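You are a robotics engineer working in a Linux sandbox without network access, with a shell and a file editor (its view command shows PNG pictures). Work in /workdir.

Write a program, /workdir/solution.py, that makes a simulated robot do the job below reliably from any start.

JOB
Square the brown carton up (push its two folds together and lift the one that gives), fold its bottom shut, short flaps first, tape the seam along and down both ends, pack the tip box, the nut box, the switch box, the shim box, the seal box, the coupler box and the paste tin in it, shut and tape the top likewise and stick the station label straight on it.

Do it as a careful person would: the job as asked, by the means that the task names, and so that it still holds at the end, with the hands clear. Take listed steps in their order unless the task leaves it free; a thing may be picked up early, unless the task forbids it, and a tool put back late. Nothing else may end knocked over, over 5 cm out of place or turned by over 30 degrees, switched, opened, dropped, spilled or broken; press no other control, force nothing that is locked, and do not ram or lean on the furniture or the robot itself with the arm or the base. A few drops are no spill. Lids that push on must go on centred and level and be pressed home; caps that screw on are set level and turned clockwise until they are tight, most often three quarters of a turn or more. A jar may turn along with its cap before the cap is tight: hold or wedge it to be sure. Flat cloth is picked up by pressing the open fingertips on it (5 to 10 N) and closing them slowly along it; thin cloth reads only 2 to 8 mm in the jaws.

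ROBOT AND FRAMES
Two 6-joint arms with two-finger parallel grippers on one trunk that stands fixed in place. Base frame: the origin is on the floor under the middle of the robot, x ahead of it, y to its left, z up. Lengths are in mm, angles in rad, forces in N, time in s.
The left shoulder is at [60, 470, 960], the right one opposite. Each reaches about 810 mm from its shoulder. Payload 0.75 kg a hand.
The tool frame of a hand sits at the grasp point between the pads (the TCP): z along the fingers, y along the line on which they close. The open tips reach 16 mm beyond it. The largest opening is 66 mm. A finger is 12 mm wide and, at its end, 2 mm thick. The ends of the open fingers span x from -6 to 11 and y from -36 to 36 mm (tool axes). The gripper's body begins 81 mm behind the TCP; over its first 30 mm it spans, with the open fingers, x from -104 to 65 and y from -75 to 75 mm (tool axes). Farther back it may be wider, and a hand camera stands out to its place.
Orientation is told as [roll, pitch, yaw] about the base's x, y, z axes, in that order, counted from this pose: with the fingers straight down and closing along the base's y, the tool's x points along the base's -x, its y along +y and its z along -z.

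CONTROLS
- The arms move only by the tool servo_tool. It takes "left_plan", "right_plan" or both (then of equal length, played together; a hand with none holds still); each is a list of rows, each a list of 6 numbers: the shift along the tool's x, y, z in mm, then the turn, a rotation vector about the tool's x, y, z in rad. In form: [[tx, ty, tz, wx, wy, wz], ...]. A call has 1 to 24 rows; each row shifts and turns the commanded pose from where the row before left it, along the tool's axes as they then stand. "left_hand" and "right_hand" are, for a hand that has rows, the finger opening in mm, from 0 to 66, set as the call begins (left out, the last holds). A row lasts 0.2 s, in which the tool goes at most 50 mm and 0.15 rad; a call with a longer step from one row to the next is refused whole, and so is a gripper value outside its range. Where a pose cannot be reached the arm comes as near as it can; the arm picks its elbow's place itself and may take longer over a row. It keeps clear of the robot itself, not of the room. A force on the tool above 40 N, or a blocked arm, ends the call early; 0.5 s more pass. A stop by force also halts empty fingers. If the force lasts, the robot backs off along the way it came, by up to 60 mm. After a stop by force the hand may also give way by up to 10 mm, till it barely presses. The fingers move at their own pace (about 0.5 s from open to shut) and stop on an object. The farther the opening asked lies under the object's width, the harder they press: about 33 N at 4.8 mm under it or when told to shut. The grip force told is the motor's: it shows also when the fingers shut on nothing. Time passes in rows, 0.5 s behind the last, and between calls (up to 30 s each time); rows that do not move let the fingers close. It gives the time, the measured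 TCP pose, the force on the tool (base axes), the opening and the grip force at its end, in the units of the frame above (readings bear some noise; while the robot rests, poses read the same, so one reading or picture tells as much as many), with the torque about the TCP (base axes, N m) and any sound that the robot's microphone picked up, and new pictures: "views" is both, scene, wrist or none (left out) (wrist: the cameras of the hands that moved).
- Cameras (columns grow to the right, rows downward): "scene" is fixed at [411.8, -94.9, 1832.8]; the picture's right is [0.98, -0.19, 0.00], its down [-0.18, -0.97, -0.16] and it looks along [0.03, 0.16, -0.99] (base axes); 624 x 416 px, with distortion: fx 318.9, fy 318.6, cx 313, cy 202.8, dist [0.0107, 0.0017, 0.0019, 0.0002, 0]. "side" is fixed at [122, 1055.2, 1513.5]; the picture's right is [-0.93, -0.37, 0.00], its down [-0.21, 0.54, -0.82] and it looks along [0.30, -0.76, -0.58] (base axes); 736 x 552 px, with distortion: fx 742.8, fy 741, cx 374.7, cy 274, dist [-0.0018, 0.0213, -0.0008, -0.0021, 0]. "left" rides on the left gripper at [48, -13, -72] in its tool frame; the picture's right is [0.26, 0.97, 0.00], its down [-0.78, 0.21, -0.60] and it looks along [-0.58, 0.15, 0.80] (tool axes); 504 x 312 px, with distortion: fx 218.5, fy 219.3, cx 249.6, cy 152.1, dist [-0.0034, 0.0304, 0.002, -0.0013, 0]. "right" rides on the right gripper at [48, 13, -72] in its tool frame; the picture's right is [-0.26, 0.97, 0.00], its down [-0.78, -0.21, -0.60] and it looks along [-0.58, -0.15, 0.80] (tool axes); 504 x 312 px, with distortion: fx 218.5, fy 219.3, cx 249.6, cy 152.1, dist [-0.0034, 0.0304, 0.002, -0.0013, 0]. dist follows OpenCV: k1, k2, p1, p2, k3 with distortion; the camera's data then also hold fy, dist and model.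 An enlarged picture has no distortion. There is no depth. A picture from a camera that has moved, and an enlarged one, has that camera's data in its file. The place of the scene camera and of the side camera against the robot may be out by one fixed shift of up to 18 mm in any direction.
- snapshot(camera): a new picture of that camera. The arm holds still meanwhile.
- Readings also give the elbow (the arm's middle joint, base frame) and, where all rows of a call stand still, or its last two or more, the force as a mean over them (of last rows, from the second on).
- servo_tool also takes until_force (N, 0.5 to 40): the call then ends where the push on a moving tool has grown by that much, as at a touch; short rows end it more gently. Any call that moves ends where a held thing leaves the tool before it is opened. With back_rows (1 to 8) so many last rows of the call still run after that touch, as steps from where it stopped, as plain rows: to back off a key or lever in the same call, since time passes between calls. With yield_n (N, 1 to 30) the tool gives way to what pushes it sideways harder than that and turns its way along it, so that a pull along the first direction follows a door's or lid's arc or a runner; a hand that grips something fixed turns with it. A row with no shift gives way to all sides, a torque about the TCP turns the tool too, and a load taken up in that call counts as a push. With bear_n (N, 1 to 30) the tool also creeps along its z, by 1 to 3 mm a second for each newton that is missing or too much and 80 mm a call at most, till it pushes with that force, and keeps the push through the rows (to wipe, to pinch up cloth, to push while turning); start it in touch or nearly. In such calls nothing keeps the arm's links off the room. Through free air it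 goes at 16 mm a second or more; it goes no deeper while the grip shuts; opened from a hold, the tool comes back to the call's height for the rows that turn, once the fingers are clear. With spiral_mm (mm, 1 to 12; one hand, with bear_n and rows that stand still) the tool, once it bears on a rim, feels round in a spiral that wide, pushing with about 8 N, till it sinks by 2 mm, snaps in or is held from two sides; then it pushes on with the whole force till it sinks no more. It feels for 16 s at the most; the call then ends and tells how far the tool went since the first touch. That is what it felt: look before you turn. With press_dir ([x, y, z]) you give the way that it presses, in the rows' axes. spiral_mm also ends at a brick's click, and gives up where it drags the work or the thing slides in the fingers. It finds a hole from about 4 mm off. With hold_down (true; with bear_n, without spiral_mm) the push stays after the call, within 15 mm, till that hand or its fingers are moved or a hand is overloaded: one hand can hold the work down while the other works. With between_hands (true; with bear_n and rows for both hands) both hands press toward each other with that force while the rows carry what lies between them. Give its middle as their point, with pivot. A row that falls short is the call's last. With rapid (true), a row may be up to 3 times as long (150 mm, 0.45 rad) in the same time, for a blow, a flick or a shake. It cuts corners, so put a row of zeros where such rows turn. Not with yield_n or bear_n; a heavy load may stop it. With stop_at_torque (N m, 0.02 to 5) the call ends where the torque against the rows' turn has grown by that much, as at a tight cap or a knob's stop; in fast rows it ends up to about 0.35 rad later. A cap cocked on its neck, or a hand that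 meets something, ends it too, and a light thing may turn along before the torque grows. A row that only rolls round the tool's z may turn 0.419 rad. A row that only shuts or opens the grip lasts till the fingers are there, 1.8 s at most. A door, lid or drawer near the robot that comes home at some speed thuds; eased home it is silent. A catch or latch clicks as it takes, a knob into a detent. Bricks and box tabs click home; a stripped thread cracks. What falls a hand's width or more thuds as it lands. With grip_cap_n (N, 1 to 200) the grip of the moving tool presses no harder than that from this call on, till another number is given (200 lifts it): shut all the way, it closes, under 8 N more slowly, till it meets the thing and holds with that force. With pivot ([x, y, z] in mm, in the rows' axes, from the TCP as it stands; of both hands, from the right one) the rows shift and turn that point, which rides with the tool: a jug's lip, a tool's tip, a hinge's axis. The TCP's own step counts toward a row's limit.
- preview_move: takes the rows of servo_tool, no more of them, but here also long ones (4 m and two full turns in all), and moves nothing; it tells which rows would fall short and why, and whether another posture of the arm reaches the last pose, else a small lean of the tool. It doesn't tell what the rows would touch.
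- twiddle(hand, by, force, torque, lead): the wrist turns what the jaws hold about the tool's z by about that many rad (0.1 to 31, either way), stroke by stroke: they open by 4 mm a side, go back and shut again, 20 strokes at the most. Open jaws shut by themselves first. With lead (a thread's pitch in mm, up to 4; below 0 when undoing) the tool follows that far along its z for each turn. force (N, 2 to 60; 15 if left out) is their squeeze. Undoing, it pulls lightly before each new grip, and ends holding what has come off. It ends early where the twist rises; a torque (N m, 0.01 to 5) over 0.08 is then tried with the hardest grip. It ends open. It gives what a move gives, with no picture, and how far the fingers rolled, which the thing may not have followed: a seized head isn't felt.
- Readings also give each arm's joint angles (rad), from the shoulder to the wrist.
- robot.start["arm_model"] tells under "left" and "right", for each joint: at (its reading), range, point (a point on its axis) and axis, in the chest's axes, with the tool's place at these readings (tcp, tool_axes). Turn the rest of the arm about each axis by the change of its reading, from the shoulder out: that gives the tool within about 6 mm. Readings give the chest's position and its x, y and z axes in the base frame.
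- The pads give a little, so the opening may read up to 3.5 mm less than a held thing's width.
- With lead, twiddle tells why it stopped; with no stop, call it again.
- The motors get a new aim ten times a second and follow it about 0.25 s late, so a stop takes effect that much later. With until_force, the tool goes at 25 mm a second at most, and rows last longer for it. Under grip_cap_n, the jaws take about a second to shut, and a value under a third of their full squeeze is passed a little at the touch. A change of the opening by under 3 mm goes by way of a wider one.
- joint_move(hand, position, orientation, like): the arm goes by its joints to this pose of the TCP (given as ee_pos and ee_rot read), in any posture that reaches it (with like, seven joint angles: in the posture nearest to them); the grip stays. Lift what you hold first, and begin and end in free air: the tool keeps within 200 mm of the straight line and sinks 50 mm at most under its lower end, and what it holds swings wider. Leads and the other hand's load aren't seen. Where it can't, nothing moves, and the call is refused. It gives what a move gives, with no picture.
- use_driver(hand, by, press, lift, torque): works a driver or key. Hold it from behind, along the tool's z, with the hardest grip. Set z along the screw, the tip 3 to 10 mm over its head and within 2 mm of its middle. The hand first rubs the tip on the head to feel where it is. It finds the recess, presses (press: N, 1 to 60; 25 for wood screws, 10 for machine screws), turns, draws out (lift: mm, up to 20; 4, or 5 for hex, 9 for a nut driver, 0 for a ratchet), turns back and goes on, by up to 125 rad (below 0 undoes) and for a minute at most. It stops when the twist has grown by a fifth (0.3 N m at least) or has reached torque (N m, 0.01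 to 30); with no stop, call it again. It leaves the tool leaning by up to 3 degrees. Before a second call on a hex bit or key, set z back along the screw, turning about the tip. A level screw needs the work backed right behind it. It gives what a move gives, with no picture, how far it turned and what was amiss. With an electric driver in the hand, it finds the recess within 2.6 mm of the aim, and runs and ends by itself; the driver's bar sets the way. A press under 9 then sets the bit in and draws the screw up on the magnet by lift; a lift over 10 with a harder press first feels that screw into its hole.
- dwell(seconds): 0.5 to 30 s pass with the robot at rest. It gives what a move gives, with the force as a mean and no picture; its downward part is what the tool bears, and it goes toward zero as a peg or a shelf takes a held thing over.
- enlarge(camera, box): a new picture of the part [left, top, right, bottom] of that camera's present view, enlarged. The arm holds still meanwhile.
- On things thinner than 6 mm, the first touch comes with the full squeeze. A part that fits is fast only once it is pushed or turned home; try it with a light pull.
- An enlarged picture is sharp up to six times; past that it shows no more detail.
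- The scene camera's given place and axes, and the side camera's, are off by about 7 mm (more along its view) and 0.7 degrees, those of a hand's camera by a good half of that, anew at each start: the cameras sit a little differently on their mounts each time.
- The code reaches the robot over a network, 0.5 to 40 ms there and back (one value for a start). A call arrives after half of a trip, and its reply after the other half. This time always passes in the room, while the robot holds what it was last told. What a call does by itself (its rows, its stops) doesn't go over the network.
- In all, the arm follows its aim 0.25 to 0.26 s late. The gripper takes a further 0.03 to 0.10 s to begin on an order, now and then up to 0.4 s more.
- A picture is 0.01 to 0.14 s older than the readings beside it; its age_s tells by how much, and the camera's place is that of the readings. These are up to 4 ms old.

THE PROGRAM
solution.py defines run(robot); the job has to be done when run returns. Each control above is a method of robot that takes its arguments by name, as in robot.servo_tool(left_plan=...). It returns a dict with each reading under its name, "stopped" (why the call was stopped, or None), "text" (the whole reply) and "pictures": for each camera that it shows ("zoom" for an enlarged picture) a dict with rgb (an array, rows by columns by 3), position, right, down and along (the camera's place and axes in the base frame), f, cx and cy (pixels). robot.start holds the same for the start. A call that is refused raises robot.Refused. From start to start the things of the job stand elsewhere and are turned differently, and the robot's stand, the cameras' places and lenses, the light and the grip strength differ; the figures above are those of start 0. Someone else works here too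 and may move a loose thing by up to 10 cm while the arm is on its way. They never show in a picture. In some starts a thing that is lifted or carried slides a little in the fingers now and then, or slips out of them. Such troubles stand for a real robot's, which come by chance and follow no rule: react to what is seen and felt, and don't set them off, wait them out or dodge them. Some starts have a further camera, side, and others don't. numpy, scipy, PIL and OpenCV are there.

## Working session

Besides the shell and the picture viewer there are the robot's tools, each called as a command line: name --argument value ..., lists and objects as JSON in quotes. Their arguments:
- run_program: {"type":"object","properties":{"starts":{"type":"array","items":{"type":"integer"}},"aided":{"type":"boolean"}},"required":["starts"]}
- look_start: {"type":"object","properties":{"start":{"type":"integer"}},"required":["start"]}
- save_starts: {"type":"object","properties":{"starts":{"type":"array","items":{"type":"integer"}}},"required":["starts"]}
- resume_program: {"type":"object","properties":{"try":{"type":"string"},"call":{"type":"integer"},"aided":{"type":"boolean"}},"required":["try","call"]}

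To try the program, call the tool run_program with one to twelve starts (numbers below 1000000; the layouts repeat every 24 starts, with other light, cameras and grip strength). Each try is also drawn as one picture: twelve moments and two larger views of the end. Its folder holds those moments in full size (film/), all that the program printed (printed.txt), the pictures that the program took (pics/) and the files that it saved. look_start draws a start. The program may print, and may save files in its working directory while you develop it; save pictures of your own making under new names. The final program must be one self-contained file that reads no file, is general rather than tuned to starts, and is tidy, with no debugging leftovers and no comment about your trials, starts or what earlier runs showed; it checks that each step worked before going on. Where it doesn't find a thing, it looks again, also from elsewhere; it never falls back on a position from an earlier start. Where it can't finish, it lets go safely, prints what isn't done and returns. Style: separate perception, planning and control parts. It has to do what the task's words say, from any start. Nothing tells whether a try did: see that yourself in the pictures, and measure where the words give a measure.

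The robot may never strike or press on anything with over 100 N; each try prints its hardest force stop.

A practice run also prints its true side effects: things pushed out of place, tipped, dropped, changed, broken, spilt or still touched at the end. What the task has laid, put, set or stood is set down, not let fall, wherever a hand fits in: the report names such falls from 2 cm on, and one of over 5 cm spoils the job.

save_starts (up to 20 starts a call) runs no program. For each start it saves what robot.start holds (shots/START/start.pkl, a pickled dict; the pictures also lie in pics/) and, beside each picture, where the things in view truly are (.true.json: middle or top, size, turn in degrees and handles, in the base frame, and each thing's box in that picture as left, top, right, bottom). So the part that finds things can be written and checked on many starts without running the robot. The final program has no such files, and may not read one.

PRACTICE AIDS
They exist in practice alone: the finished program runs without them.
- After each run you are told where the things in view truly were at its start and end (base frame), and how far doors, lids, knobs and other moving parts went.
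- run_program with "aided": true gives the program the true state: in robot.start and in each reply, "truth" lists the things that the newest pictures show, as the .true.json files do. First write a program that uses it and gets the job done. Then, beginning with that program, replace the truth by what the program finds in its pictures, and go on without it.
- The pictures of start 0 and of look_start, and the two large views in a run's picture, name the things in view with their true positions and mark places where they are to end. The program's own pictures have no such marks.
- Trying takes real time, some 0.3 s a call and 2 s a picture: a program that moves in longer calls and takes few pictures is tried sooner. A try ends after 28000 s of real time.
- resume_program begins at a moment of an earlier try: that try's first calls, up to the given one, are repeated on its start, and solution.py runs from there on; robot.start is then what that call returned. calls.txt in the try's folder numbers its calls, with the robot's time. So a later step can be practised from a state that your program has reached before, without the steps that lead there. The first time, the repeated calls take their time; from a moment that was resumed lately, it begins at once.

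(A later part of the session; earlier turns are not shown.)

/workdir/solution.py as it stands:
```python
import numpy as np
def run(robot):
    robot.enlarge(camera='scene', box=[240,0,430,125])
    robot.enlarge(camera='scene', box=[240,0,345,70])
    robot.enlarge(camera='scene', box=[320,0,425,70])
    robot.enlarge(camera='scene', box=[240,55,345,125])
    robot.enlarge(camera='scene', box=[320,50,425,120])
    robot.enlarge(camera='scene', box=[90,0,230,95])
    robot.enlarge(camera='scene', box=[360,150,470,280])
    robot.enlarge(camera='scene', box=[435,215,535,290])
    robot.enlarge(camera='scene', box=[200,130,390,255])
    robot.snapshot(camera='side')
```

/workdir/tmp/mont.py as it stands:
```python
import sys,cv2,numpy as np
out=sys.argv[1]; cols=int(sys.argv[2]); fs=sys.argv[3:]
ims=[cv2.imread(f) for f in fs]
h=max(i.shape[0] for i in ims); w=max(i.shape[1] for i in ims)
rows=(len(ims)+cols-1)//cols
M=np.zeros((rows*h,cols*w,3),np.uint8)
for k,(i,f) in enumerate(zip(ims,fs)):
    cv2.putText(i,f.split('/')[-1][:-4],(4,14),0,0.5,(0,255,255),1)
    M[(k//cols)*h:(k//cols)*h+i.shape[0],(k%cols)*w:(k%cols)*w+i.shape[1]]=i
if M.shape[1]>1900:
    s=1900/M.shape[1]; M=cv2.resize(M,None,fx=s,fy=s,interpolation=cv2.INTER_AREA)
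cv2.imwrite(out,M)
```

View /workdir/tmp/a.png

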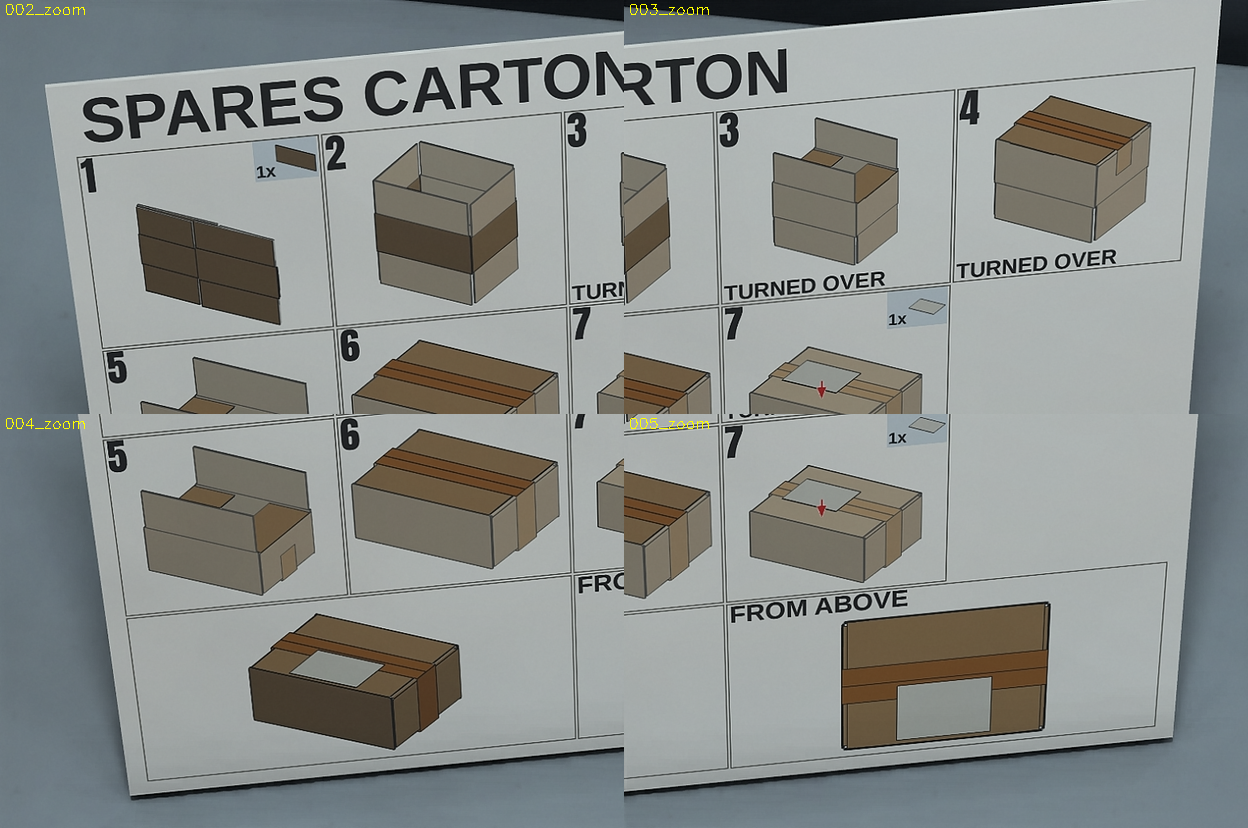

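View /workdir/tmp/b.png

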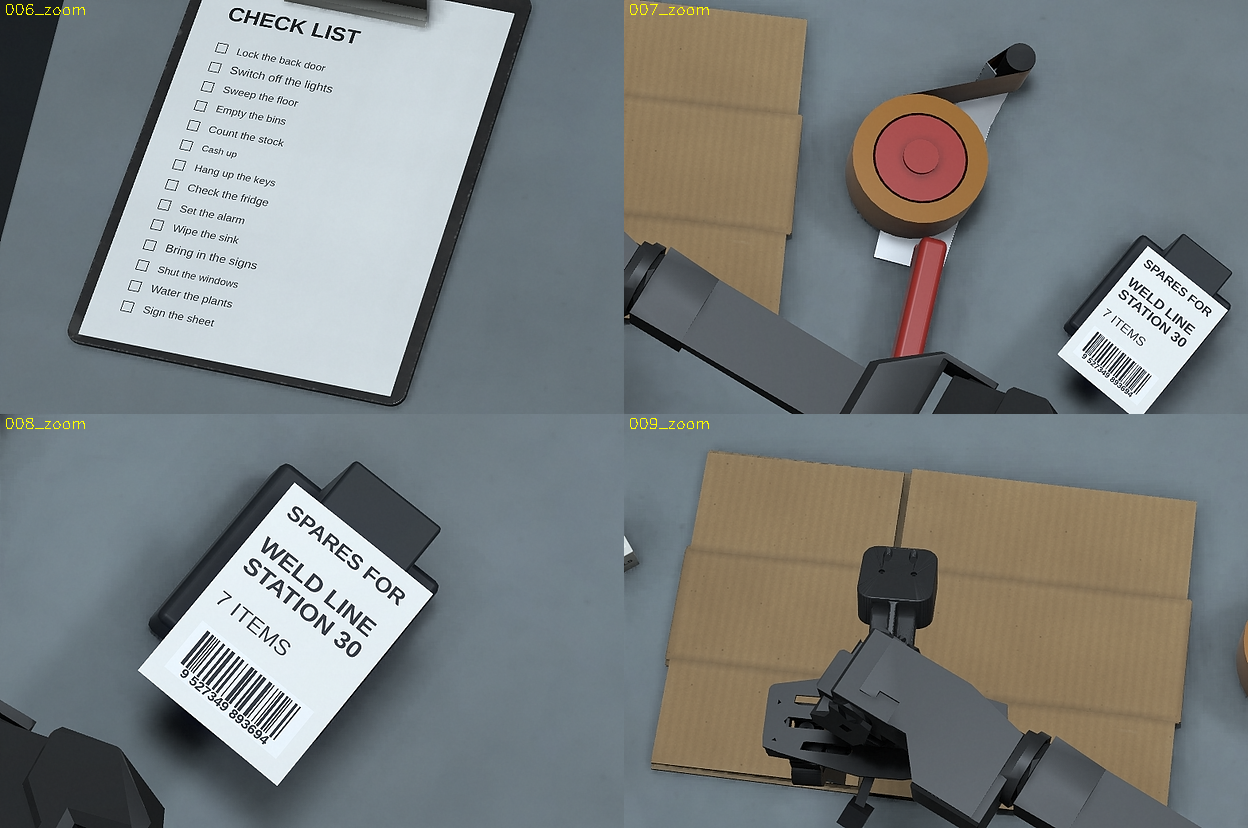

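```bash
cd /workdir; mkdir -p dev; cat > dev/lib0.py <<'E'
import numpy as np, json, pickle, time
from scipy.spatial.transform import Rotation as Rot
np.set_printoptions(precision=1,suppress=True,linewidth=200)
R0=np.diag([-1.,1,-1])
def rpy2R(r): return Rot.from_euler('xyz',r).as_matrix()@R0
def R2rpy(R): return Rot.from_matrix(R@R0).as_euler('xyz')
def ori(roll=0,pitch=0,yaw=0): return rpy2R(np.radians([roll,pitch,yaw]))
def unit(v): v=np.array(v,float); return v/np.linalg.norm(v)
def axes(z,y=None,x=None):
    z=unit(z)
    if y is not None:
        x=unit(np.cross(y,z))
    y=unit(np.cross(z,x)); x=np.cross(y,z)
    return np.column_stack([x,y,z])
class Rob:
    def __init__(s,robot):
        s.r=robot; s.last=robot.start; s.log=[]
        s.cmd={h:s.pose(h) for h in('left','right')}
    def pose(s,h): return np.array(s.last[h+'_ee_pos'],float),rpy2R(s.last[h+'_ee_rot'])
    def rec(s,name,kw,res):
        s.log.append((name,kw,{k:v for k,v in res.items() if k!='pictures'}))
    def save(s): pickle.dump(s.log,open('log.pkl','wb'))
    def move(s,left=None,right=None,step=40,rstep=0.12,still=0,show=True,**kw):
        T={h:t for h,t in(('left',left),('right',right)) if t is not None}
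        n=1
        for h,(p,R) in T.items():
            p0,Ra=s.cmd[h]
            n=max(n,int(np.ceil(np.linalg.norm(np.array(p)-p0)/step)),int(np.ceil(Rot.from_matrix(Ra.T@R).magnitude()/rstep)))
        rows={}
        for h,(p,R) in T.items():
            p0,Ra=s.cmd[h]; w=Rot.from_matrix(Ra.T@R).as_rotvec()/n; d=(np.array(p)-p0)/n
            rows[h]=[list((Ra@Rot.from_rotvec(w*i).as_matrix()).T@d)+list(w) for i in range(n)]+[[0]*6]*still
            s.cmd[h]=(np.array(p,float),R)
        n+=still
        for i in range(0,n,24):
            a={h+'_plan':[[float(v) for v in r] for r in rows[h][i:i+24]] for h in T}; a.update(kw)
            s.last=s.r.servo_tool(**a); s.rec('servo',a,s.last)
            if s.last['stopped']: break
        if show:
            for h in T:
                p,R=s.pose(h)
                print(f"t={s.last['t']}",h,'cmd',s.cmd[h][0],'err',p-s.cmd[h][0],np.degrees(Rot.from_matrix(R@s.cmd[h][1].T).as_rotvec()),'F',s.last[h+'_wrist_force'],'g',s.last[h+'_grip_width'],s.last[h+'_grip_force'],s.last['stopped'] or '')
        return s.last
E
cat > dev/e1.py <<'E'
def run(robot):
    r=Rob(robot)
    r.move(right=([300,-300,950],ori(0,0,0)),left=([300,300,1000],ori()),views='both')
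    print(r.last['text']); print(list(r.last))
    z=robot.enlarge(camera='scene', box=[360,150,470,280]); print(z['text'],list(z))
    for p,R in [([420,-330,900],ori(0,20,0)),([400,-200,880],ori(0,0,-70)),([440,-460,900],ori(0,0,80)),([600,-380,880],ori(0,10,150))]:
        r.move(right=(p,R),views='wrist')
        print(r.last['right_joint angles'])
    print(r.last['text'])
    r.move(right=([400,-200,1000],ori(0,0,0)))
    r.move(right=([400,-200,1000],ori(0,0,0)),still=3)
    r.move(right=([400,-200,1000],ori(0,0,0)),still=3)
    r.move(right=([400,100,950],ori(0,0,0)),left=([250,600,1000],ori(0,0,0)))
    robot.snapshot(camera='side')
    print(robot.preview_move(right_plan=[[0,0,500,0,0,0]]))
    r.save()
E
cat dev/lib0.py dev/e1.py > solution.py
```

```text
(no output)
```

run_program --starts '[1]' --aided true

```text
start 1: the program ran to its end; ended at 24 s after 12 calls; force stops 0; side effects: none; picture: runs/004_start1/film.png
truly, at the start (base frame, mm): brown carton middle [452.0, 100.0, 742.0], turned -91.0 degrees; tip box middle [288.0, 334.0, 756.0], turned -100.0 degrees; brown carton inside top [407.0, 100.0, 828.0], turned -91.0 degrees; nut box middle [279.0, 430.0, 758.0], turned -86.0 degrees; switch box middle [383.0, 351.0, 754.0], turned -70.0 degrees; shim box middle [388.0, 443.0, 751.0], turned -87.0 degrees; seal box middle [487.0, 292.0, 755.0], turned -53.0 degrees; coupler box middle [464.0, 432.0, 755.0], turned -69.0 degrees; paste tin middle [563.0, 382.0, 757.0], turned -63.0 degrees; station label middle [332.0, -458.0, 815.0], turned -126.0 degrees; brown carton back bottom flap middle [356.0, -69.0, 752.0], turned to 0.0 degrees (shut 90.0, open 0.0); brown carton front bottom flap middle [358.0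, 101.0, 742.0], turned to 0.0 degrees (shut 90.0, open 0.0); brown carton right bottom flap middle [359.0, -104.0, 745.0], turned to -0.0 degrees (shut 90.0, open 0.0); brown carton left bottom flap middle [362.0, 136.0, 749.0], turned to 0.0 degrees (shut 90.0, open 0.0); brown carton back wall middle [450.0, -70.0, 752.0], turned to 178.0 degrees (shut 90.0, open 0.0); brown carton right wall middle [449.0, -105.0, 745.0], turned to 2.0 degrees (shut 90.0, open 0.0)
truly, at the end (base frame, mm): brown carton middle [452.0, 100.0, 742.0], turned -91.0 degrees; tip box middle [288.0, 334.0, 756.0], turned -100.0 degrees; brown carton inside top [407.0, 100.0, 828.0], turned -91.0 degrees; nut box middle [279.0, 430.0, 758.0], turned -86.0 degrees; switch box middle [383.0, 351.0, 754.0], turned -70.0 degrees; shim box middle [388.0, 443.0, 751.0], turned -87.0 degrees; seal box middle [487.0, 292.0, 755.0], turned -53.0 degrees; coupler box middle [464.0, 432.0, 755.0], turned -69.0 degrees; paste tin middle [563.0, 382.0, 757.0], turned -63.0 degrees; station label middle [332.0, -458.0, 815.0], turned -126.0 degrees; brown carton back bottom flap middle [356.0, -69.0, 752.0], turned to 0.0 degrees (shut 90.0, open 0.0); brown carton back wall middle [450.0, -70.0, 752.0], turned to 178.0 degrees (shut 90.0, open 0.0); brown carton right bottom flap middle [359.0, -104.0, 745.0], turned to -0.0 degrees (shut 90.0, open 0.0); brown carton right wall middle [449.0, -105.0, 745.0], turned to 2.0 degrees (shut 90.0, open 0.0); brown carton front bottom flap middle [358.0, 101.0, 742.0], turned to 0.0 degrees (shut 90.0, open 0.0); brown carton back top flap middle [543.0, -71.0, 752.0], turned to 0.0 degrees (shut 90.0, open 0.0)
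truly, parts that move: brown carton back bottom flap turns from 90 (shut) to 0 (open) degrees: 0 at the start, 0 to 0 on the way, 0 at the end; brown carton front bottom flap turns from 90 (shut) to 0 (open) degrees: 0 at the start, 0 to 0 on the way, 0 at the end; brown carton right bottom flap turns from 90 (shut) to 0 (open) degrees: -0 at the start, -0 to -0 on the way, -0 at the end; brown carton left bottom flap turns from 90 (shut) to 0 (open) degrees: 0 at the start, 0 to 0 on the way, 0 at the end; brown carton back wall turns from 90 (shut) to 0 (open) degrees: 178 at the start, 178 to 178 on the way, 178 at the end; brown carton right wall turns from 90 (shut) to 0 (open) degrees: 2 at the start, 2 to 2 on the way, 2 at the end; brown carton right top flap turns from 90 (shut) to 0 (open) degrees: -0 at the start, -0 to -0 on the way, -0 at the end; brown carton left wall turns from 90 (shut) to 0 (open) degrees: 2 at the start, 2 to 2 on the way, 2 at the end
, 'centre': [288.0, 334.0, 756.0], 'size': [62.0, 42.0, 32.0], 'yaw': -100.0, 'tilt': 0, 'foot_top_z': [740.0, 772.0]}, {'name': 'brown carton inside', 'top': [407.0, 100.0, 828.0], 'size': [228.0, 158.0], 'yaw': -91.0}, {'name': 'nut box', 'centre': [279.0, 430.0, 758.0], 'size': [62.0, 45.0, 36.0], 'yaw': -86.0, 'tilt': 0, 'foot_top_z': [740.0, 776.0]}, {'name': 'switch box', 'centre': [383.0, 351.0, 754.0], 'size': [75.0, 36.0, 28.0], 'yaw': -70.0, 'tilt': 0, 'foot_top_z': [740.0, 768.0]}, {'name': 'shim box', 'centre': [388.0, 443.0, 751.0], 'size': [60.0, 45.0, 22.0], 'yaw': -87.0, 'tilt': 0, 'foot_top_z': [740.0, 762.0]}, {'name': 'seal box', 'centre': [487.0, 292.0, 755.0], 'size': [55.0, 45.0, 30.0], 'yaw': -53.0, 'tilt': 0, 'foot_top_z': [740.0, 770.0]}, {'name': 'coupler box', 'centre': [464.0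, 432.0, 755.0], 'size': [70.0, 40.0, 30.0], 'yaw': -69.0, 'tilt': 0, 'foot_top_z': [740.0, 770.0]}, {'name': 'paste tin', 'centre': [563.0, 382.0, 757.0], 'size': [52.0, 52.0, 34.0], 'yaw': -63.0, 'tilt': 0, 'foot_top_z': [740.0, 774.0]}, {'name': 'station label', 'centre': [332.0, -458.0, 815.0], 'size': [76.0, 114.0, 0.0], 'yaw': -126.0, 'tilt': 0, 'foot_top_z': [814.0, 816.0]}, {'name': 'brown carton back bottom flap', 'centre': [356.0, -69.0, 752.0], 'handles': [[321.0, -108.0, 752.0]], 'moves': 'turns', 'axis': [-0.01, -1.0, 0.0], 'pivot': [399.0, -69.0, 752.0], 'now': 0.0, 'shut_open': [90.0, 0.0]}, {'name': 'brown carton back wall', 'centre': [450.0, -70.0, 752.0], 'moves': 'turns', 'axis': [-1.0, 0.01, 0.0], 'pivot': [448.0, -190.0, 750.0], 'now': 178.0, 'shut_open': [90.0, 0.0]}, {'name': 'brown carton right bottom flap', 'centre': [359.0, -104.0, 745.0], 'handles': [[325.0, -76.0, 744.0]], 'moves': 'turns', 'axis': [0.01, 1.0, -0.03], 'pivot': [402.0, -105.0, 745.0], 'now': -0.0, 'shut_open': [90.0, 0.0]}, {'name': 'brown carton right wall', 'centre': [449.0, -105.0, 745.0], 'moves': 'turns', 'axis': [-1.0, 0.01, 0.0], 'pivot': [450.0, -20.0, 743.0], 'now': 2.0, 'shut_open': [90.0, 0.0]}, {'name': 'brown carton front bottom flap', 'centre': [358.0, 101.0, 742.0], 'handles': [[324.0, 140.0, 742.0]], 'moves': 'turns', 'axis': [0.01, 1.0, 0.0], 'pivot': [401.0, 100.0, 742.0], 'now': 0.0, 'shut_open': [90.0, 0.0]}, {'name': 'brown carton back top flap', 'centre': [543.0, -71.0, 752.0], 'handles': [[578.0, -72.0, 752.0]], 'moves': 'turns', 'axis': [0.01, 1.0, 0.0], 'pivot': [500.0, -71.0, 752.0], 'now': 0.0, 'shut_open': [90.0, 0.0]}], 'pictures': {}}
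```

```bash
cd /workdir; R=$(ls -d runs/* | tail -1); cat $R/printed.txt; ls $R $R/pics; cat $R/calls.txt
```

```text
t=2.2 left cmd [ 300.  300. 1000.] err [-0.1  2.1 -2.5] [0.3 0.5 0.1] F [1.7, -0.1, -1.0] g 66.0 0.1 
t=2.2 right cmd [ 300. -300.  950.] err [0.2 2.2 0.1] [ 0.3  0.5 -0. ] F [5.8, 3.2, 0.2] g 66.0 0.0 
t: 2.2
left_ee_pos: [299.9, 302.1, 997.5]
left_ee_rot: [0.005, 0.009, 0.002]
left_wrist_force: [1.7, -0.1, -1.0]
left_ft_torque: [0.09, 0.22, -0.04]
left_grip_width: 66.0
left_grip_force: 0.1
left_joint angles: [0.611, -0.187, 0.0, 1.988, 0.0, 1.351, 0.611]
left_elbow: [61.9, 467.9, 1266.0]
right_ee_pos: [300.2, -297.8, 950.1]
right_ee_rot: [0.005, 0.009, 0.0]
right_wrist_force: [5.8, 3.2, 0.2]
right_ft_torque: [-0.16, 0.12, 0.03]
right_grip_width: 66.0
right_grip_force: 0.0
right_joint angles: [0.614, -0.133, 0.0, 2.098, 0.01, 1.182, 0.609]
right_elbow: [76.1, -458.9, 1265.0]
left joints allow a turn about the tool's z of: [3.665, -2.443]
right joints allow a turn about the tool's z of: [2.443, -3.665]
chest position: [0.2, -0.0, 960.0]
chest axes: [[1.0, 0.0, 0.0], [0.0, 1.0, 0.0], [0.0, 0.0, 1.0]]
['stopped', 'text', 't', 'left_ee_pos', 'left_ee_rot', 'left_wrist_force', 'left_ft_torque', 'left_grip_width', 'left_grip_force', 'left_joint angles', 'left_elbow', 'right_ee_pos', 'right_ee_rot', 'right_wrist_force', 'right_ft_torque', 'right_grip_width', 'right_grip_force', 'right_joint angles', 'right_elbow', "left joints allow a turn about the tool's z of", "right joints allow a turn about the tool's z of", 'chest position', 'chest axes', 'truth', 'pictures']
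3.18 times; it has an f, cx and cy of its own ['stopped', 'text', '3.18 times; it has an f, cx and cy of its own', 'truth', 'pictures']
t=3.6 right cmd [ 420. -330.  900.] err [-3.5  1.3 -0.7] [ 0.4 -0.1 -0.2] F [-6.6, -1.5, -0.9] g 66.0 0.1 
[0.318, 0.41, 0.0, 1.588, 0.117, 1.473, 0.29]
t=6.4 right cmd [ 400. -200.  880.] err [-3.3  0.1  1.6] [0.6 0.4 0.1] F [-5.3, -4.3, 1.2] g 66.0 0.0 
[0.67, 0.372, 0.0, 1.672, 0.016, 1.098, 1.883]
t=11.3 right cmd [ 440. -460.  900.] err [-4.7  2.  -8.1] [ 1.1  0.9 -0.2] F [-1.4, 0.7, -4.2] g 66.0 0.0 
[0.023, 0.204, 0.0, 1.892, 0.021, 1.063, -1.382]
t=14.1 right cmd [ 600. -380.  880.] err [-5.2  0.2 -2. ] [ 1.1  0.7 -0.6] F [-9.7, -1.7, 0.4] g 66.0 0.1 
[0.202, 0.656, 0.0, 1.206, -0.106, 1.159, -2.368]
t: 14.1
left_ee_pos: [300.7, 301.6, 998.4]
left_ee_rot: [0.004, 0.004, 0.0]
left_wrist_force: [2.2, -1.4, 0.0]
left_ft_torque: [0.02, 0.13, -0.02]
left_grip_width: 66.0
left_grip_force: 0.2
left_joint angles: [0.611, -0.188, 0.0, 1.986, 0.0, 1.349, 0.611]
left_elbow: [62.1, 469.0, 1265.9]
right_ee_pos: [594.8, -379.8, 878.0]
right_ee_rot: [-0.01, 0.155, 2.606]
right_wrist_force: [-9.7, -1.7, 0.4]
right_ft_torque: [0.06, 0.08, -0.07]
right_grip_width: 66.0
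right_grip_force: 0.1
right_joint angles: [0.202, 0.656, 0.0, 1.206, -0.106, 1.159, -2.368]
right_elbow: [285.1, -424.0, 1161.2]
right joints allow a turn about the tool's z of: [5.411, -0.698]
chest position: [0.2, -0.0, 960.0]
chest axes: [[1.0, 0.0, 0.0], [0.0, 1.0, 0.0], [0.0, 0.0, 1.0]]
t=19.1 right cmd [ 400. -200. 1000.] err [ 1.3 -0.5 -6.6] [0.1 0.7 0.1] F [8.8, 6.2, -0.4] g 66.0 0.0 
t=20.4 right cmd [ 400. -200. 1000.] err [ 0.8 -0.8 -6.3] [ 0.1  0.7 -0.1] F [9.1, 6.8, 1.0] g 66.0 0.0 
t=21.8 right cmd [ 400. -200. 1000.] err [ 0.7 -0.7 -6.3] [ 0.1  0.7 -0.1] F [6.9, 5.4, 0.0] g 66.0 0.0 
t=23.8 left cmd [ 250.  600. 1000.] err [ 14.4 -75.9   0.1] [-0.4 -0.3  0.1] F [3.6, 0.2, 0.0] g 66.0 0.0 
t=23.8 right cmd [400. 100. 950.] err [   0.3 -113.9   21. ] [0.5 0.1 0.1] F [-2.9, -4.4, 0.6] g 66.0 0.1 
{'stopped': None, 'text': 'right hand would fall short: row 1 (row 1: joint 2 at its end (1 is at the shoulder); short by 200.0 mm and 0.0 rad; no clear posture reaches the last pose from here)', 'right hand would fall short': 'row 1 (row 1: joint 2 at its end (1 is at the shoulder); short by 200.0 mm and 0.0 rad; no clear posture reaches the last pose from here)', 'truth': [{'name': 'brown carton', 'centre': [452.0, 100.0, 742.0], 'size': [240.0, 101.0, 4.0], 'yaw': -91.0, 'tilt': 0, 'foot_top_z': [740.0, 743.0]}, {'name': 'tip box', 'centre': [288.0, 334.0, 756.0], 'size': [62.0, 42.0, 32.0], 'yaw': -100.0, 'tilt': 0, 'foot_top_z': [740.0, 772.0]}, {'name': 'brown carton inside', 'top': [407.0, 100.0, 828.0], 'size': [228.0, 158.0], 'yaw': -91.0}, {'name': 'nut box', 'centre': [279.0, 430.0, 758.0], 'size': [62.0, 45.0, 36.0], 'yaw': -86.0, 'tilt': 0, 'foot_top_z': [740.0, 776.0]}, {'name': 'switch box', 'centre': [383.0, 351.0, 754.0], 'size': [75.0, 36.0, 28.0],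 'yaw': -70.0, 'tilt': 0, 'foot_top_z': [740.0, 768.0]}, {'name': 'shim box', 'centre': [388.0, 443.0, 751.0], 'size': [60.0, 45.0, 22.0], 'yaw': -87.0, 'tilt': 0, 'foot_top_z': [740.0, 762.0]}, {'name': 'seal box', 'centre': [487.0, 292.0, 755.0], 'size': [55.0, 45.0, 30.0], 'yaw': -53.0, 'tilt': 0, 'foot_top_z': [740.0, 770.0]}, {'name': 'coupler box', 'centre': [464.0, 432.0, 755.0], 'size': [70.0, 40.0, 30.0], 'yaw': -69.0, 'tilt': 0, 'foot_top_z': [740.0, 770.0]}, {'name': 'paste tin', 'centre': [563.0, 382.0, 757.0], 'size': [52.0, 52.0, 34.0], 'yaw': -63.0, 'tilt': 0, 'foot_top_z': [740.0, 774.0]}, {'name': 'station label', 'centre': [332.0, -458.0, 815.0], 'size': [76.0, 114.0, 0.0], 'yaw': -126.0, 'tilt': 0, 'foot_top_z': [814.0, 816.0]}, {'name': 'brown carton back bottom flap', 'centre': [356.0, -69.0, 752.0], 'handles': [[321.0, -108.0, 752.0]], 'moves': 'turns', 'axis': [-0.01, -1.0, 0.0], 'pivot': [399.0, -69.0, 752.0], 'now': 0.0, 'shut_open': [90.0, 0.0]}, {'name': 'brown carton back wall', 'centre': [450.0, -70.0, 752.0], 'moves': 'turns', 'axis': [-1.0, 0.01, 0.0], 'pivot': [448.0, -190.0, 750.0], 'now': 178.0, 'shut_open': [90.0, 0.0]}, {'name': 'brown carton right bottom flap', 'centre': [359.0, -104.0, 745.0], 'handles': [[325.0, -76.0, 744.0]], 'moves': 'turns', 'axis': [0.01, 1.0, -0.03], 'pivot': [402.0, -105.0, 745.0], 'now': -0.0, 'shut_open': [90.0, 0.0]}, {'name': 'brown carton right wall', 'centre': [449.0, -105.0, 745.0], 'moves': 'turns', 'axis': [-1.0, 0.01, 0.0], 'pivot': [450.0, -20.0, 743.0], 'now': 2.0, 'shut_open': [90.0, 0.0]}, {'name': 'brown carton front bottom flap', 'centre': [358.0, 101.0, 742.0], 'handles': [[324.0, 140.0, 742.0]], 'moves': 'turns', 'axis': [0.01, 1.0, 0.0], 'pivot': [401.0, 100.0, 742.0], 'now': 0.0, 'shut_open':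 [90.0, 0.0]}, {'name': 'brown carton back top flap', 'centre': [543.0, -71.0, 752.0], 'handles': [[578.0, -72.0, 752.0]], 'moves': 'turns', 'axis': [0.01, 1.0, 0.0], 'pivot': [500.0, -71.0, 752.0], 'now': 0.0, 'shut_open': [90.0, 0.0]}], 'pictures': {}}
runs/004_start1:
calls.txt
film
film.png
log.pkl
pics
printed.txt
solution.py

runs/004_start1/pics:
000_left.json
000_left.png
000_right.json
000_right.png
000_scene.json
000_scene.png
000_side.json
000_side.png
001_left.json
001_left.png
001_right.json
001_right.png
001_scene.json
001_scene.png
002_zoom.json
002_zoom.png
003_right.json
003_right.png
004_right.json
004_right.png
005_right.json
005_right.png
007_right.json
007_right.png
013_side.json
013_side.png
1 2.2 s servo_tool
2 2.2 s enlarge
3 3.6 s servo_tool
4 6.4 s servo_tool
5 11.3 s servo_tool
6 14.1 s servo_tool
7 19.1 s servo_tool
8 20.4 s servo_tool
9 21.8 s servo_tool
10 23.8 s servo_tool
11 23.8 s snapshot
12 23.9 s preview_move
```

```bash
cd /workdir; R=$(ls -d runs/* | tail -1); python3 -c "
import pickle
L=pickle.load(open('$R/log.pkl','rb'))
print(L[-1][1]); print(L[-1][2]['text'])"; python3 tmp/mont.py tmp/a.png 3 $R/pics/00[13457]_right.png $R/pics/002_zoom.png
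```

```text
{'left_plan': [[6.25, 37.5, 0.0, 0.0, 0.0, 0.0], [6.25, 37.5, 0.0, 0.0, 0.0, 0.0], [6.25, 37.5, 0.0, 0.0, 0.0, 0.0], [6.25, 37.5, 0.0, 0.0, 0.0, 0.0], [6.25, 37.5, 0.0, 0.0, 0.0, 0.0], [6.25, 37.5, 0.0, 0.0, 0.0, 0.0], [6.25, 37.5, 0.0, 0.0, 0.0, 0.0], [6.25, 37.5, 0.0, 0.0, 0.0, 0.0]], 'right_plan': [[0.0, 37.5, 6.25, 0.0, 0.0, 0.0], [0.0, 37.5, 6.25, 0.0, 0.0, 0.0], [0.0, 37.5, 6.25, 0.0, 0.0, 0.0], [0.0, 37.5, 6.25, 0.0, 0.0, 0.0], [0.0, 37.5, 6.25, 0.0, 0.0, 0.0], [0.0, 37.5, 6.25, 0.0, 0.0, 0.0], [0.0, 37.5, 6.25, 0.0, 0.0, 0.0], [0.0, 37.5, 6.25, 0.0, 0.0, 0.0]]}
t: 23.8
left_ee_pos: [264.4, 524.1, 1000.1]
left_ee_rot: [-0.007, -0.005, 0.002]
left_wrist_force: [3.6, 0.2, 0.0]
left_ft_torque: [0.15, -0.18, 0.02]
left_grip_width: 66.0
left_grip_force: 0.0
left_joint angles: [-0.265, -0.475, 0.0, 2.227, 0.007, 1.388, -0.265]
left_elbow: [-21.0, 448.0, 1254.0]
right_ee_pos: [400.3, -13.9, 971.0]
right_ee_rot: [0.009, 0.002, 0.001]
right_wrist_force: [-2.9, -4.4, 0.6]
right_ft_torque: [0.2, -0.02, 0.05]
right_grip_width: 66.0
right_grip_force: 0.1
right_joint angles: [0.929, 0.997, 0.0, 0.243, 0.007, 1.897, 0.927]
right_elbow: [230.0, -243.0, 1073.1]
right hand out of reach, approached as far as the arm can: row 6 (row 6: the arm is stretched; short by 39.0 mm and 0.0 rad)
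left joints allow a turn about the tool's z of: [2.793, -3.316]
right joints allow a turn about the tool's z of: [2.094, -3.84]
chest position: [0.2, -0.0, 960.0]
chest axes: [[1.0, 0.0, 0.0], [0.0, 1.0, 0.0], [0.0, 0.0, 1.0]]
```

View /workdir/tmp/a.png

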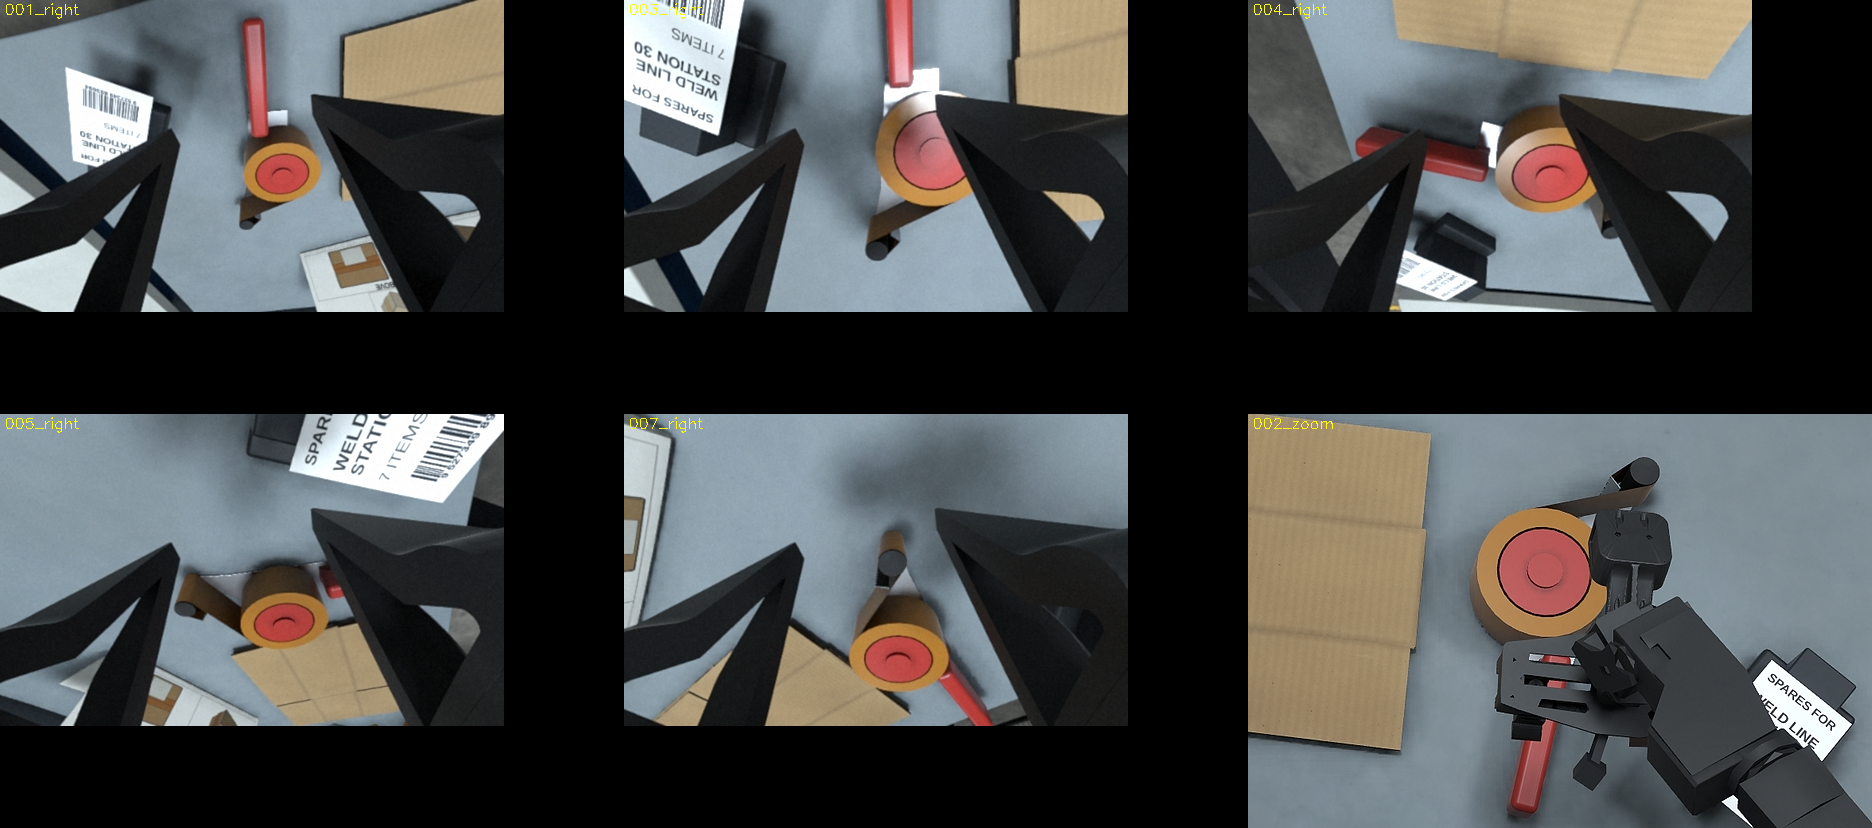

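View /workdir/runs/004_start1/film.png

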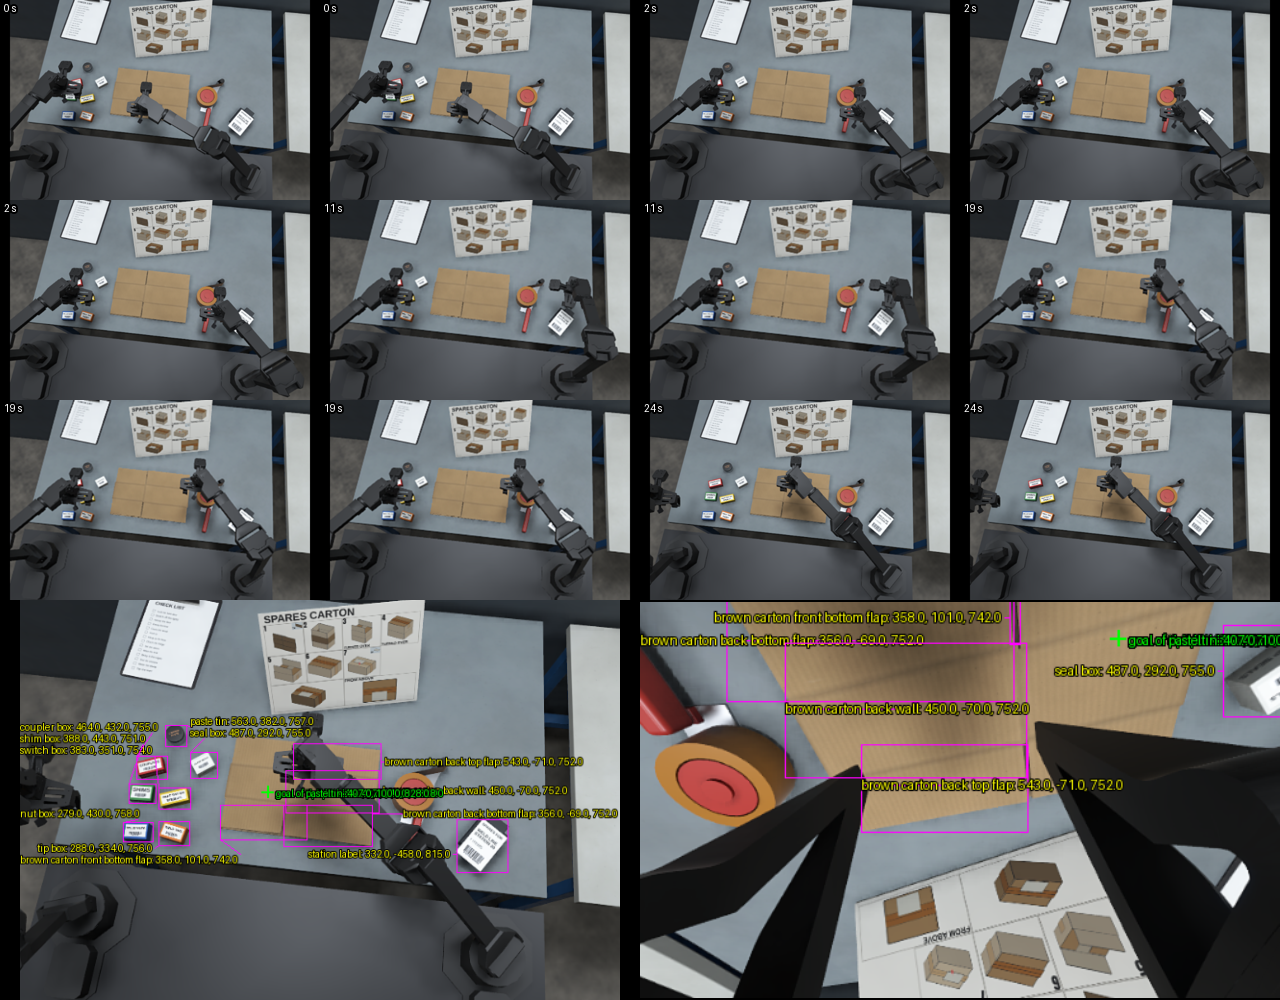

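```bash
cd /workdir
cat > dev/e2.py <<'E'
def look(cam_pos,target,h,up=(0,0,1)):
    s=1 if h=='right' else -1
    Rc=np.array([[-0.26*s,0.97,0],[-0.78,-0.21*s,-0.6],[-0.58,-0.15*s,0.8]]).T
    u,_,vt=np.linalg.svd(Rc); Rc=u@vt
    a=unit(np.array(target)-cam_pos); d=unit(np.array(up)-a*np.dot(a,up)); rr=np.cross(d,a)
    R=np.column_stack([rr,d,a])@Rc.T
    return np.array(cam_pos)-R@np.array([48,13*s,-72]),R
def tail(r): print('   ',[l for l in r.last['text'].split('\n') if not l.startswith(('left_','right_','chest','t:','left joints','right joints'))])
def run(robot):
    r=Rob(robot)
    r.move(right=([330,-300,950],ori(0,0,0)),left=([300,300,1000],ori()))
    nose=np.array([560,-335,770.])
    r.move(right=look(nose+[-10,0,190],nose+[10,0,0],'right',up=(1,0,0)),views='wrist')
    robot.enlarge(camera='right',box=[150,60,350,200])
    r.move(right=look(nose+[-20,110,150],nose,'right',up=(0,0,1)),views='wrist')
    robot.enlarge(camera='right',box=[150,70,350,210])
    r.move(right=look(np.array([400,-300,1150.]),[500,-300,740],'right',up=(1,0,0)))
    robot.enlarge(camera='right',box=[110,0,390,200])
    r.move(right=([380,-150,1000],axes([0.3,1,0],x=[0,0,-1])),left=look(np.array([380,200,1000.]),[380,-150,1000],'left'))
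    r.move(right=([300,-100,1050],axes([0,1,0],x=[0,0,-1])),left=([300,150,1050],axes([0,-1,0],y=[0,0,-1])),views='both')
    robot.enlarge(camera='scene',box=[90,130,460,290])
    robot.enlarge(camera='scene',box=[90,150,250,280])
    robot.enlarge(camera='scene',box=[310,160,470,280])
    r.move(right=r.cmd['right'],left=r.cmd['left'],left_hand=0,right_hand=0,still=2,views='wrist')
    robot.enlarge(camera='scene',box=[90,150,250,280])
    robot.enlarge(camera='scene',box=[310,160,470,280])
    r.move(right=([290,-130,800],ori(0,0,45)),left=([300,300,1000],ori()))
    r.move(right=([290,-130,730],ori(0,0,45)),until_force=5,step=5); tail(r)
    r.move(right=([290,-130,780],ori(0,0,45))); tail(r)
    r.last=robot.joint_move(hand='right',position=[290,-130,800],orientation=[0,0,0.785]); print(r.pose('right')[0],r.last['t']); tail(r)
    r.cmd['right']=(np.array([290,-130,800.]),ori(0,0,45))
    for z in (770,765,760,755,750,745,740,735,730,720,740,760,800):
        r.move(right=([290,-130,z],ori(0,0,45))); tail(r)
    r.save()
E
cat dev/lib0.py dev/e2.py > solution.py
```

```text
(no output)
```

run_program --starts '[1]'

```text
start 1: the program ran to its end; ended at 38 s after 32 calls; force stops 2, the hardest at 50 N; side effects: none; picture: runs/005_start1/film.png
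truly, at the start (base frame, mm): brown carton middle [452.0, 100.0, 742.0], turned -91.0 degrees; tip box middle [288.0, 334.0, 756.0], turned -100.0 degrees; brown carton inside top [407.0, 100.0, 828.0], turned -91.0 degrees; nut box middle [279.0, 430.0, 758.0], turned -86.0 degrees; switch box middle [383.0, 351.0, 754.0], turned -70.0 degrees; shim box middle [388.0, 443.0, 751.0], turned -87.0 degrees; seal box middle [487.0, 292.0, 755.0], turned -53.0 degrees; coupler box middle [464.0, 432.0, 755.0], turned -69.0 degrees; paste tin middle [563.0, 382.0, 757.0], turned -63.0 degrees; station label middle [332.0, -458.0, 815.0], turned -126.0 degrees; brown carton back bottom flap middle [356.0, -69.0, 752.0], turned to 0.0 degrees (shut 90.0, open 0.0); brown carton front bottom flap middle [358.0, 101.0, 742.0], turned to 0.0 degrees (shut 90.0, open 0.0); brown carton right bottom flap middle [359.0, -104.0, 745.0], turned to -0.0 degrees (shut 90.0, open 0.0); brown carton left bottom flap middle [362.0, 136.0, 749.0], turned to 0.0 degrees (shut 90.0, open 0.0); brown carton back wall middle [450.0, -70.0, 752.0], turned to 178.0 degrees (shut 90.0, open 0.0); brown carton right wall middle [449.0, -105.0, 745.0], turned to 2.0 degrees (shut 90.0, open 0.0)
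truly, at the end (base frame, mm): tip box middle [288.0, 334.0, 756.0], turned -100.0 degrees; brown carton inside top [407.0, 100.0, 828.0], turned -91.0 degrees; nut box middle [279.0, 430.0, 758.0], turned -86.0 degrees; switch box middle [383.0, 351.0, 754.0], turned -70.0 degrees; shim box middle [388.0, 443.0, 751.0], turned -87.0 degrees; seal box middle [487.0, 292.0, 755.0], turned -53.0 degrees; coupler box middle [464.0, 432.0, 755.0], turned -69.0 degrees; paste tin middle [563.0, 382.0, 757.0], turned -63.0 degrees; station label middle [332.0, -458.0, 815.0], turned -126.0 degrees; brown carton right bottom flap middle [359.0, -104.0, 745.0], turned to -0.0 degrees (shut 90.0, open 0.0); brown carton back bottom flap middle [356.0, -69.0, 752.0], turned to 0.0 degrees (shut 90.0, open 0.0); brown carton right wall middle [449.0, -105.0, 745.0], turned to 2.0 degrees (shut 90.0, open 0.0); brown carton back wall middle [450.0, -70.0, 752.0], turned to 178.0 degrees (shut 90.0, open 0.0); red tape gun middle [422.0, -289.0, 769.0], turned -9.0 degrees; brown carton front bottom flap middle [358.0, 101.0, 742.0], turned to 0.0 degrees (shut 90.0, open 0.0); brown carton right top flap middle [539.0, -106.0, 745.0], turned to -0.0 degrees (shut 90.0, open 0.0)
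truly, parts that move: brown carton back bottom flap turns from 90 (shut) to 0 (open) degrees: 0 at the start, 0 to 0 on the way, 0 at the end; brown carton front bottom flap turns from 90 (shut) to 0 (open) degrees: 0 at the start, 0 to 0 on the way, 0 at the end; brown carton right bottom flap turns from 90 (shut) to 0 (open) degrees: -0 at the start, -0 to -0 on the way, -0 at the end; brown carton left bottom flap turns from 90 (shut) to 0 (open) degrees: 0 at the start, 0 to 0 on the way, 0 at the end; brown carton back wall turns from 90 (shut) to 0 (open) degrees: 178 at the start, 178 to 178 on the way, 178 at the end; brown carton right wall turns from 90 (shut) to 0 (open) degrees: 2 at the start, 2 to 2 on the way, 2 at the end; brown carton right top flap turns from 90 (shut) to 0 (open) degrees: -0 at the start, -0 to -0 on the way, -0 at the end; brown carton back top flap turns from 90 (shut) to 0 (open) degrees: 0 at the start, 0 to 0 on the way, 0 at the end
rr [-7.2  2.5 16.9] [-0.3 -1.2 -1. ] F [1.8, 2.6, -4.9] g 0.0 26.0 
    []
[ 287.4 -133.8  795.6] 28.4
    []
t=29.1 right cmd [ 290. -130.  770.] err [-1.8 -1.9 -2.6] [-0.6  0.3  0.2] F [-0.4, -0.9, 2.7] g 0.0 26.0 
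    []
t=29.9 right cmd [ 290. -130.  765.] err [-1.8 -1.6 -2.7] [-0.5  0.3  0.3] F [-0.5, -0.8, 3.1] g 0.0 26.1 
    []
t=30.6 right cmd [ 290. -130.  760.] err [-1.8 -1.6 -2.1] [-0.5  0.3  0.2] F [-0.2, 0.4, 2.8] g 0.0 25.9 
    []
t=31.3 right cmd [ 290. -130.  755.] err [-1.6 -1.5  0.6] [-0.5  0.3  0.2] F [-1.8, -3.6, 12.2] g 0.0 25.5 
    []
t=32.1 right cmd [ 290. -130.  750.] err [-1.5 -1.4  5.6] [-0.4  0.3  0.2] F [-4.6, -7.2, 24.5] g 0.0 25.8 
    []
t=32.8 right cmd [ 290. -130.  745.] err [-1.3 -1.4 10.5] [-0.4  0.3  0.2] F [-7.4, -11.0, 38.6] g 0.0 25.0 
    []
t=33.6 right cmd [ 290. -130.  740.] err [-1.8 -0.4 15.8] [-0.1  0.3  0.2] F [-0.5, -0.7, 2.1] g 0.0 0.0 stopped in row 1 (right hand): the force on the tool passed its limit at 50 N (the readings are from after the stop); the commanded pose is now the measured one
    ['stops so far: 1, the hardest at 50 N', 'stopped in row 1 (right hand): the force on the tool passed its limit at 50 N (the readings are from after the stop); the commanded pose is now the measured one']
t=34.3 right cmd [ 290. -130.  735.] err [-1.6 -0.4 20.7] [-0.1  0.3  0.2] F [-3.5, -4.9, 9.8] g 0.2 0.9 
    ['stops so far: 1, the hardest at 50 N']
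t=35.0 right cmd [ 290. -130.  730.] err [-1.5 -0.4 25.7] [-0.   0.2  0.2] F [-6.4, -9.7, 20.8] g 0.2 0.1 
    ['stops so far: 1, the hardest at 50 N']
t=36.0 right cmd [ 290. -130.  720.] err [-1.7 -0.4 35.7] [-0.1  0.3  0.2] F [-1.4, -3.7, 2.4] g 0.2 0.0 stopped in row 1 (right hand): the force on the tool passed its limit at 50 N (the readings are from after the stop); the commanded pose is now the measured one
    ['stops so far: 2, the hardest at 50 N', 'stopped in row 1 (right hand): the force on the tool passed its limit at 50 N (the readings are from after the stop); the commanded pose is now the measured one']
t=36.8 right cmd [ 290. -130.  740.] err [-3.6 -2.9 27.3] [-0.9  0.8  0.2] F [0.9, 1.7, -5.2] g 0.0 0.1 
    ['stops so far: 2, the hardest at 50 N']
t=37.5 right cmd [ 290. -130.  760.] err [-4.1 -3.7 26.8] [-0.9  0.8  0.2] F [0.8, 1.4, -5.0] g 0.0 0.0 
    ['stops so far: 2, the hardest at 50 N']
t=38.3 right cmd [ 290. -130.  800.] err [-3.7 -2.7 27.3] [-0.9  0.9  0.2] F [0.6, 0.8, -6.1] g 0.0 0.1 
    ['stops so far: 2, the hardest at 50 N']
```

```bash
cd /workdir; R=$(ls -d runs/* | tail -1); ls $R/pics/*.png | xargs -n1 basename | tr '\n' ' '
```

```text
000_left.png 000_right.png 000_scene.png 000_side.png 002_right.png 003_zoom.png 004_right.png 006_zoom.png 008_zoom.png 011_left.png 011_right.png 011_scene.png 012_zoom.png 013_zoom.png 014_zoom.png 015_left.png 015_right.png 016_zoom.png 017_zoom.png 
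```

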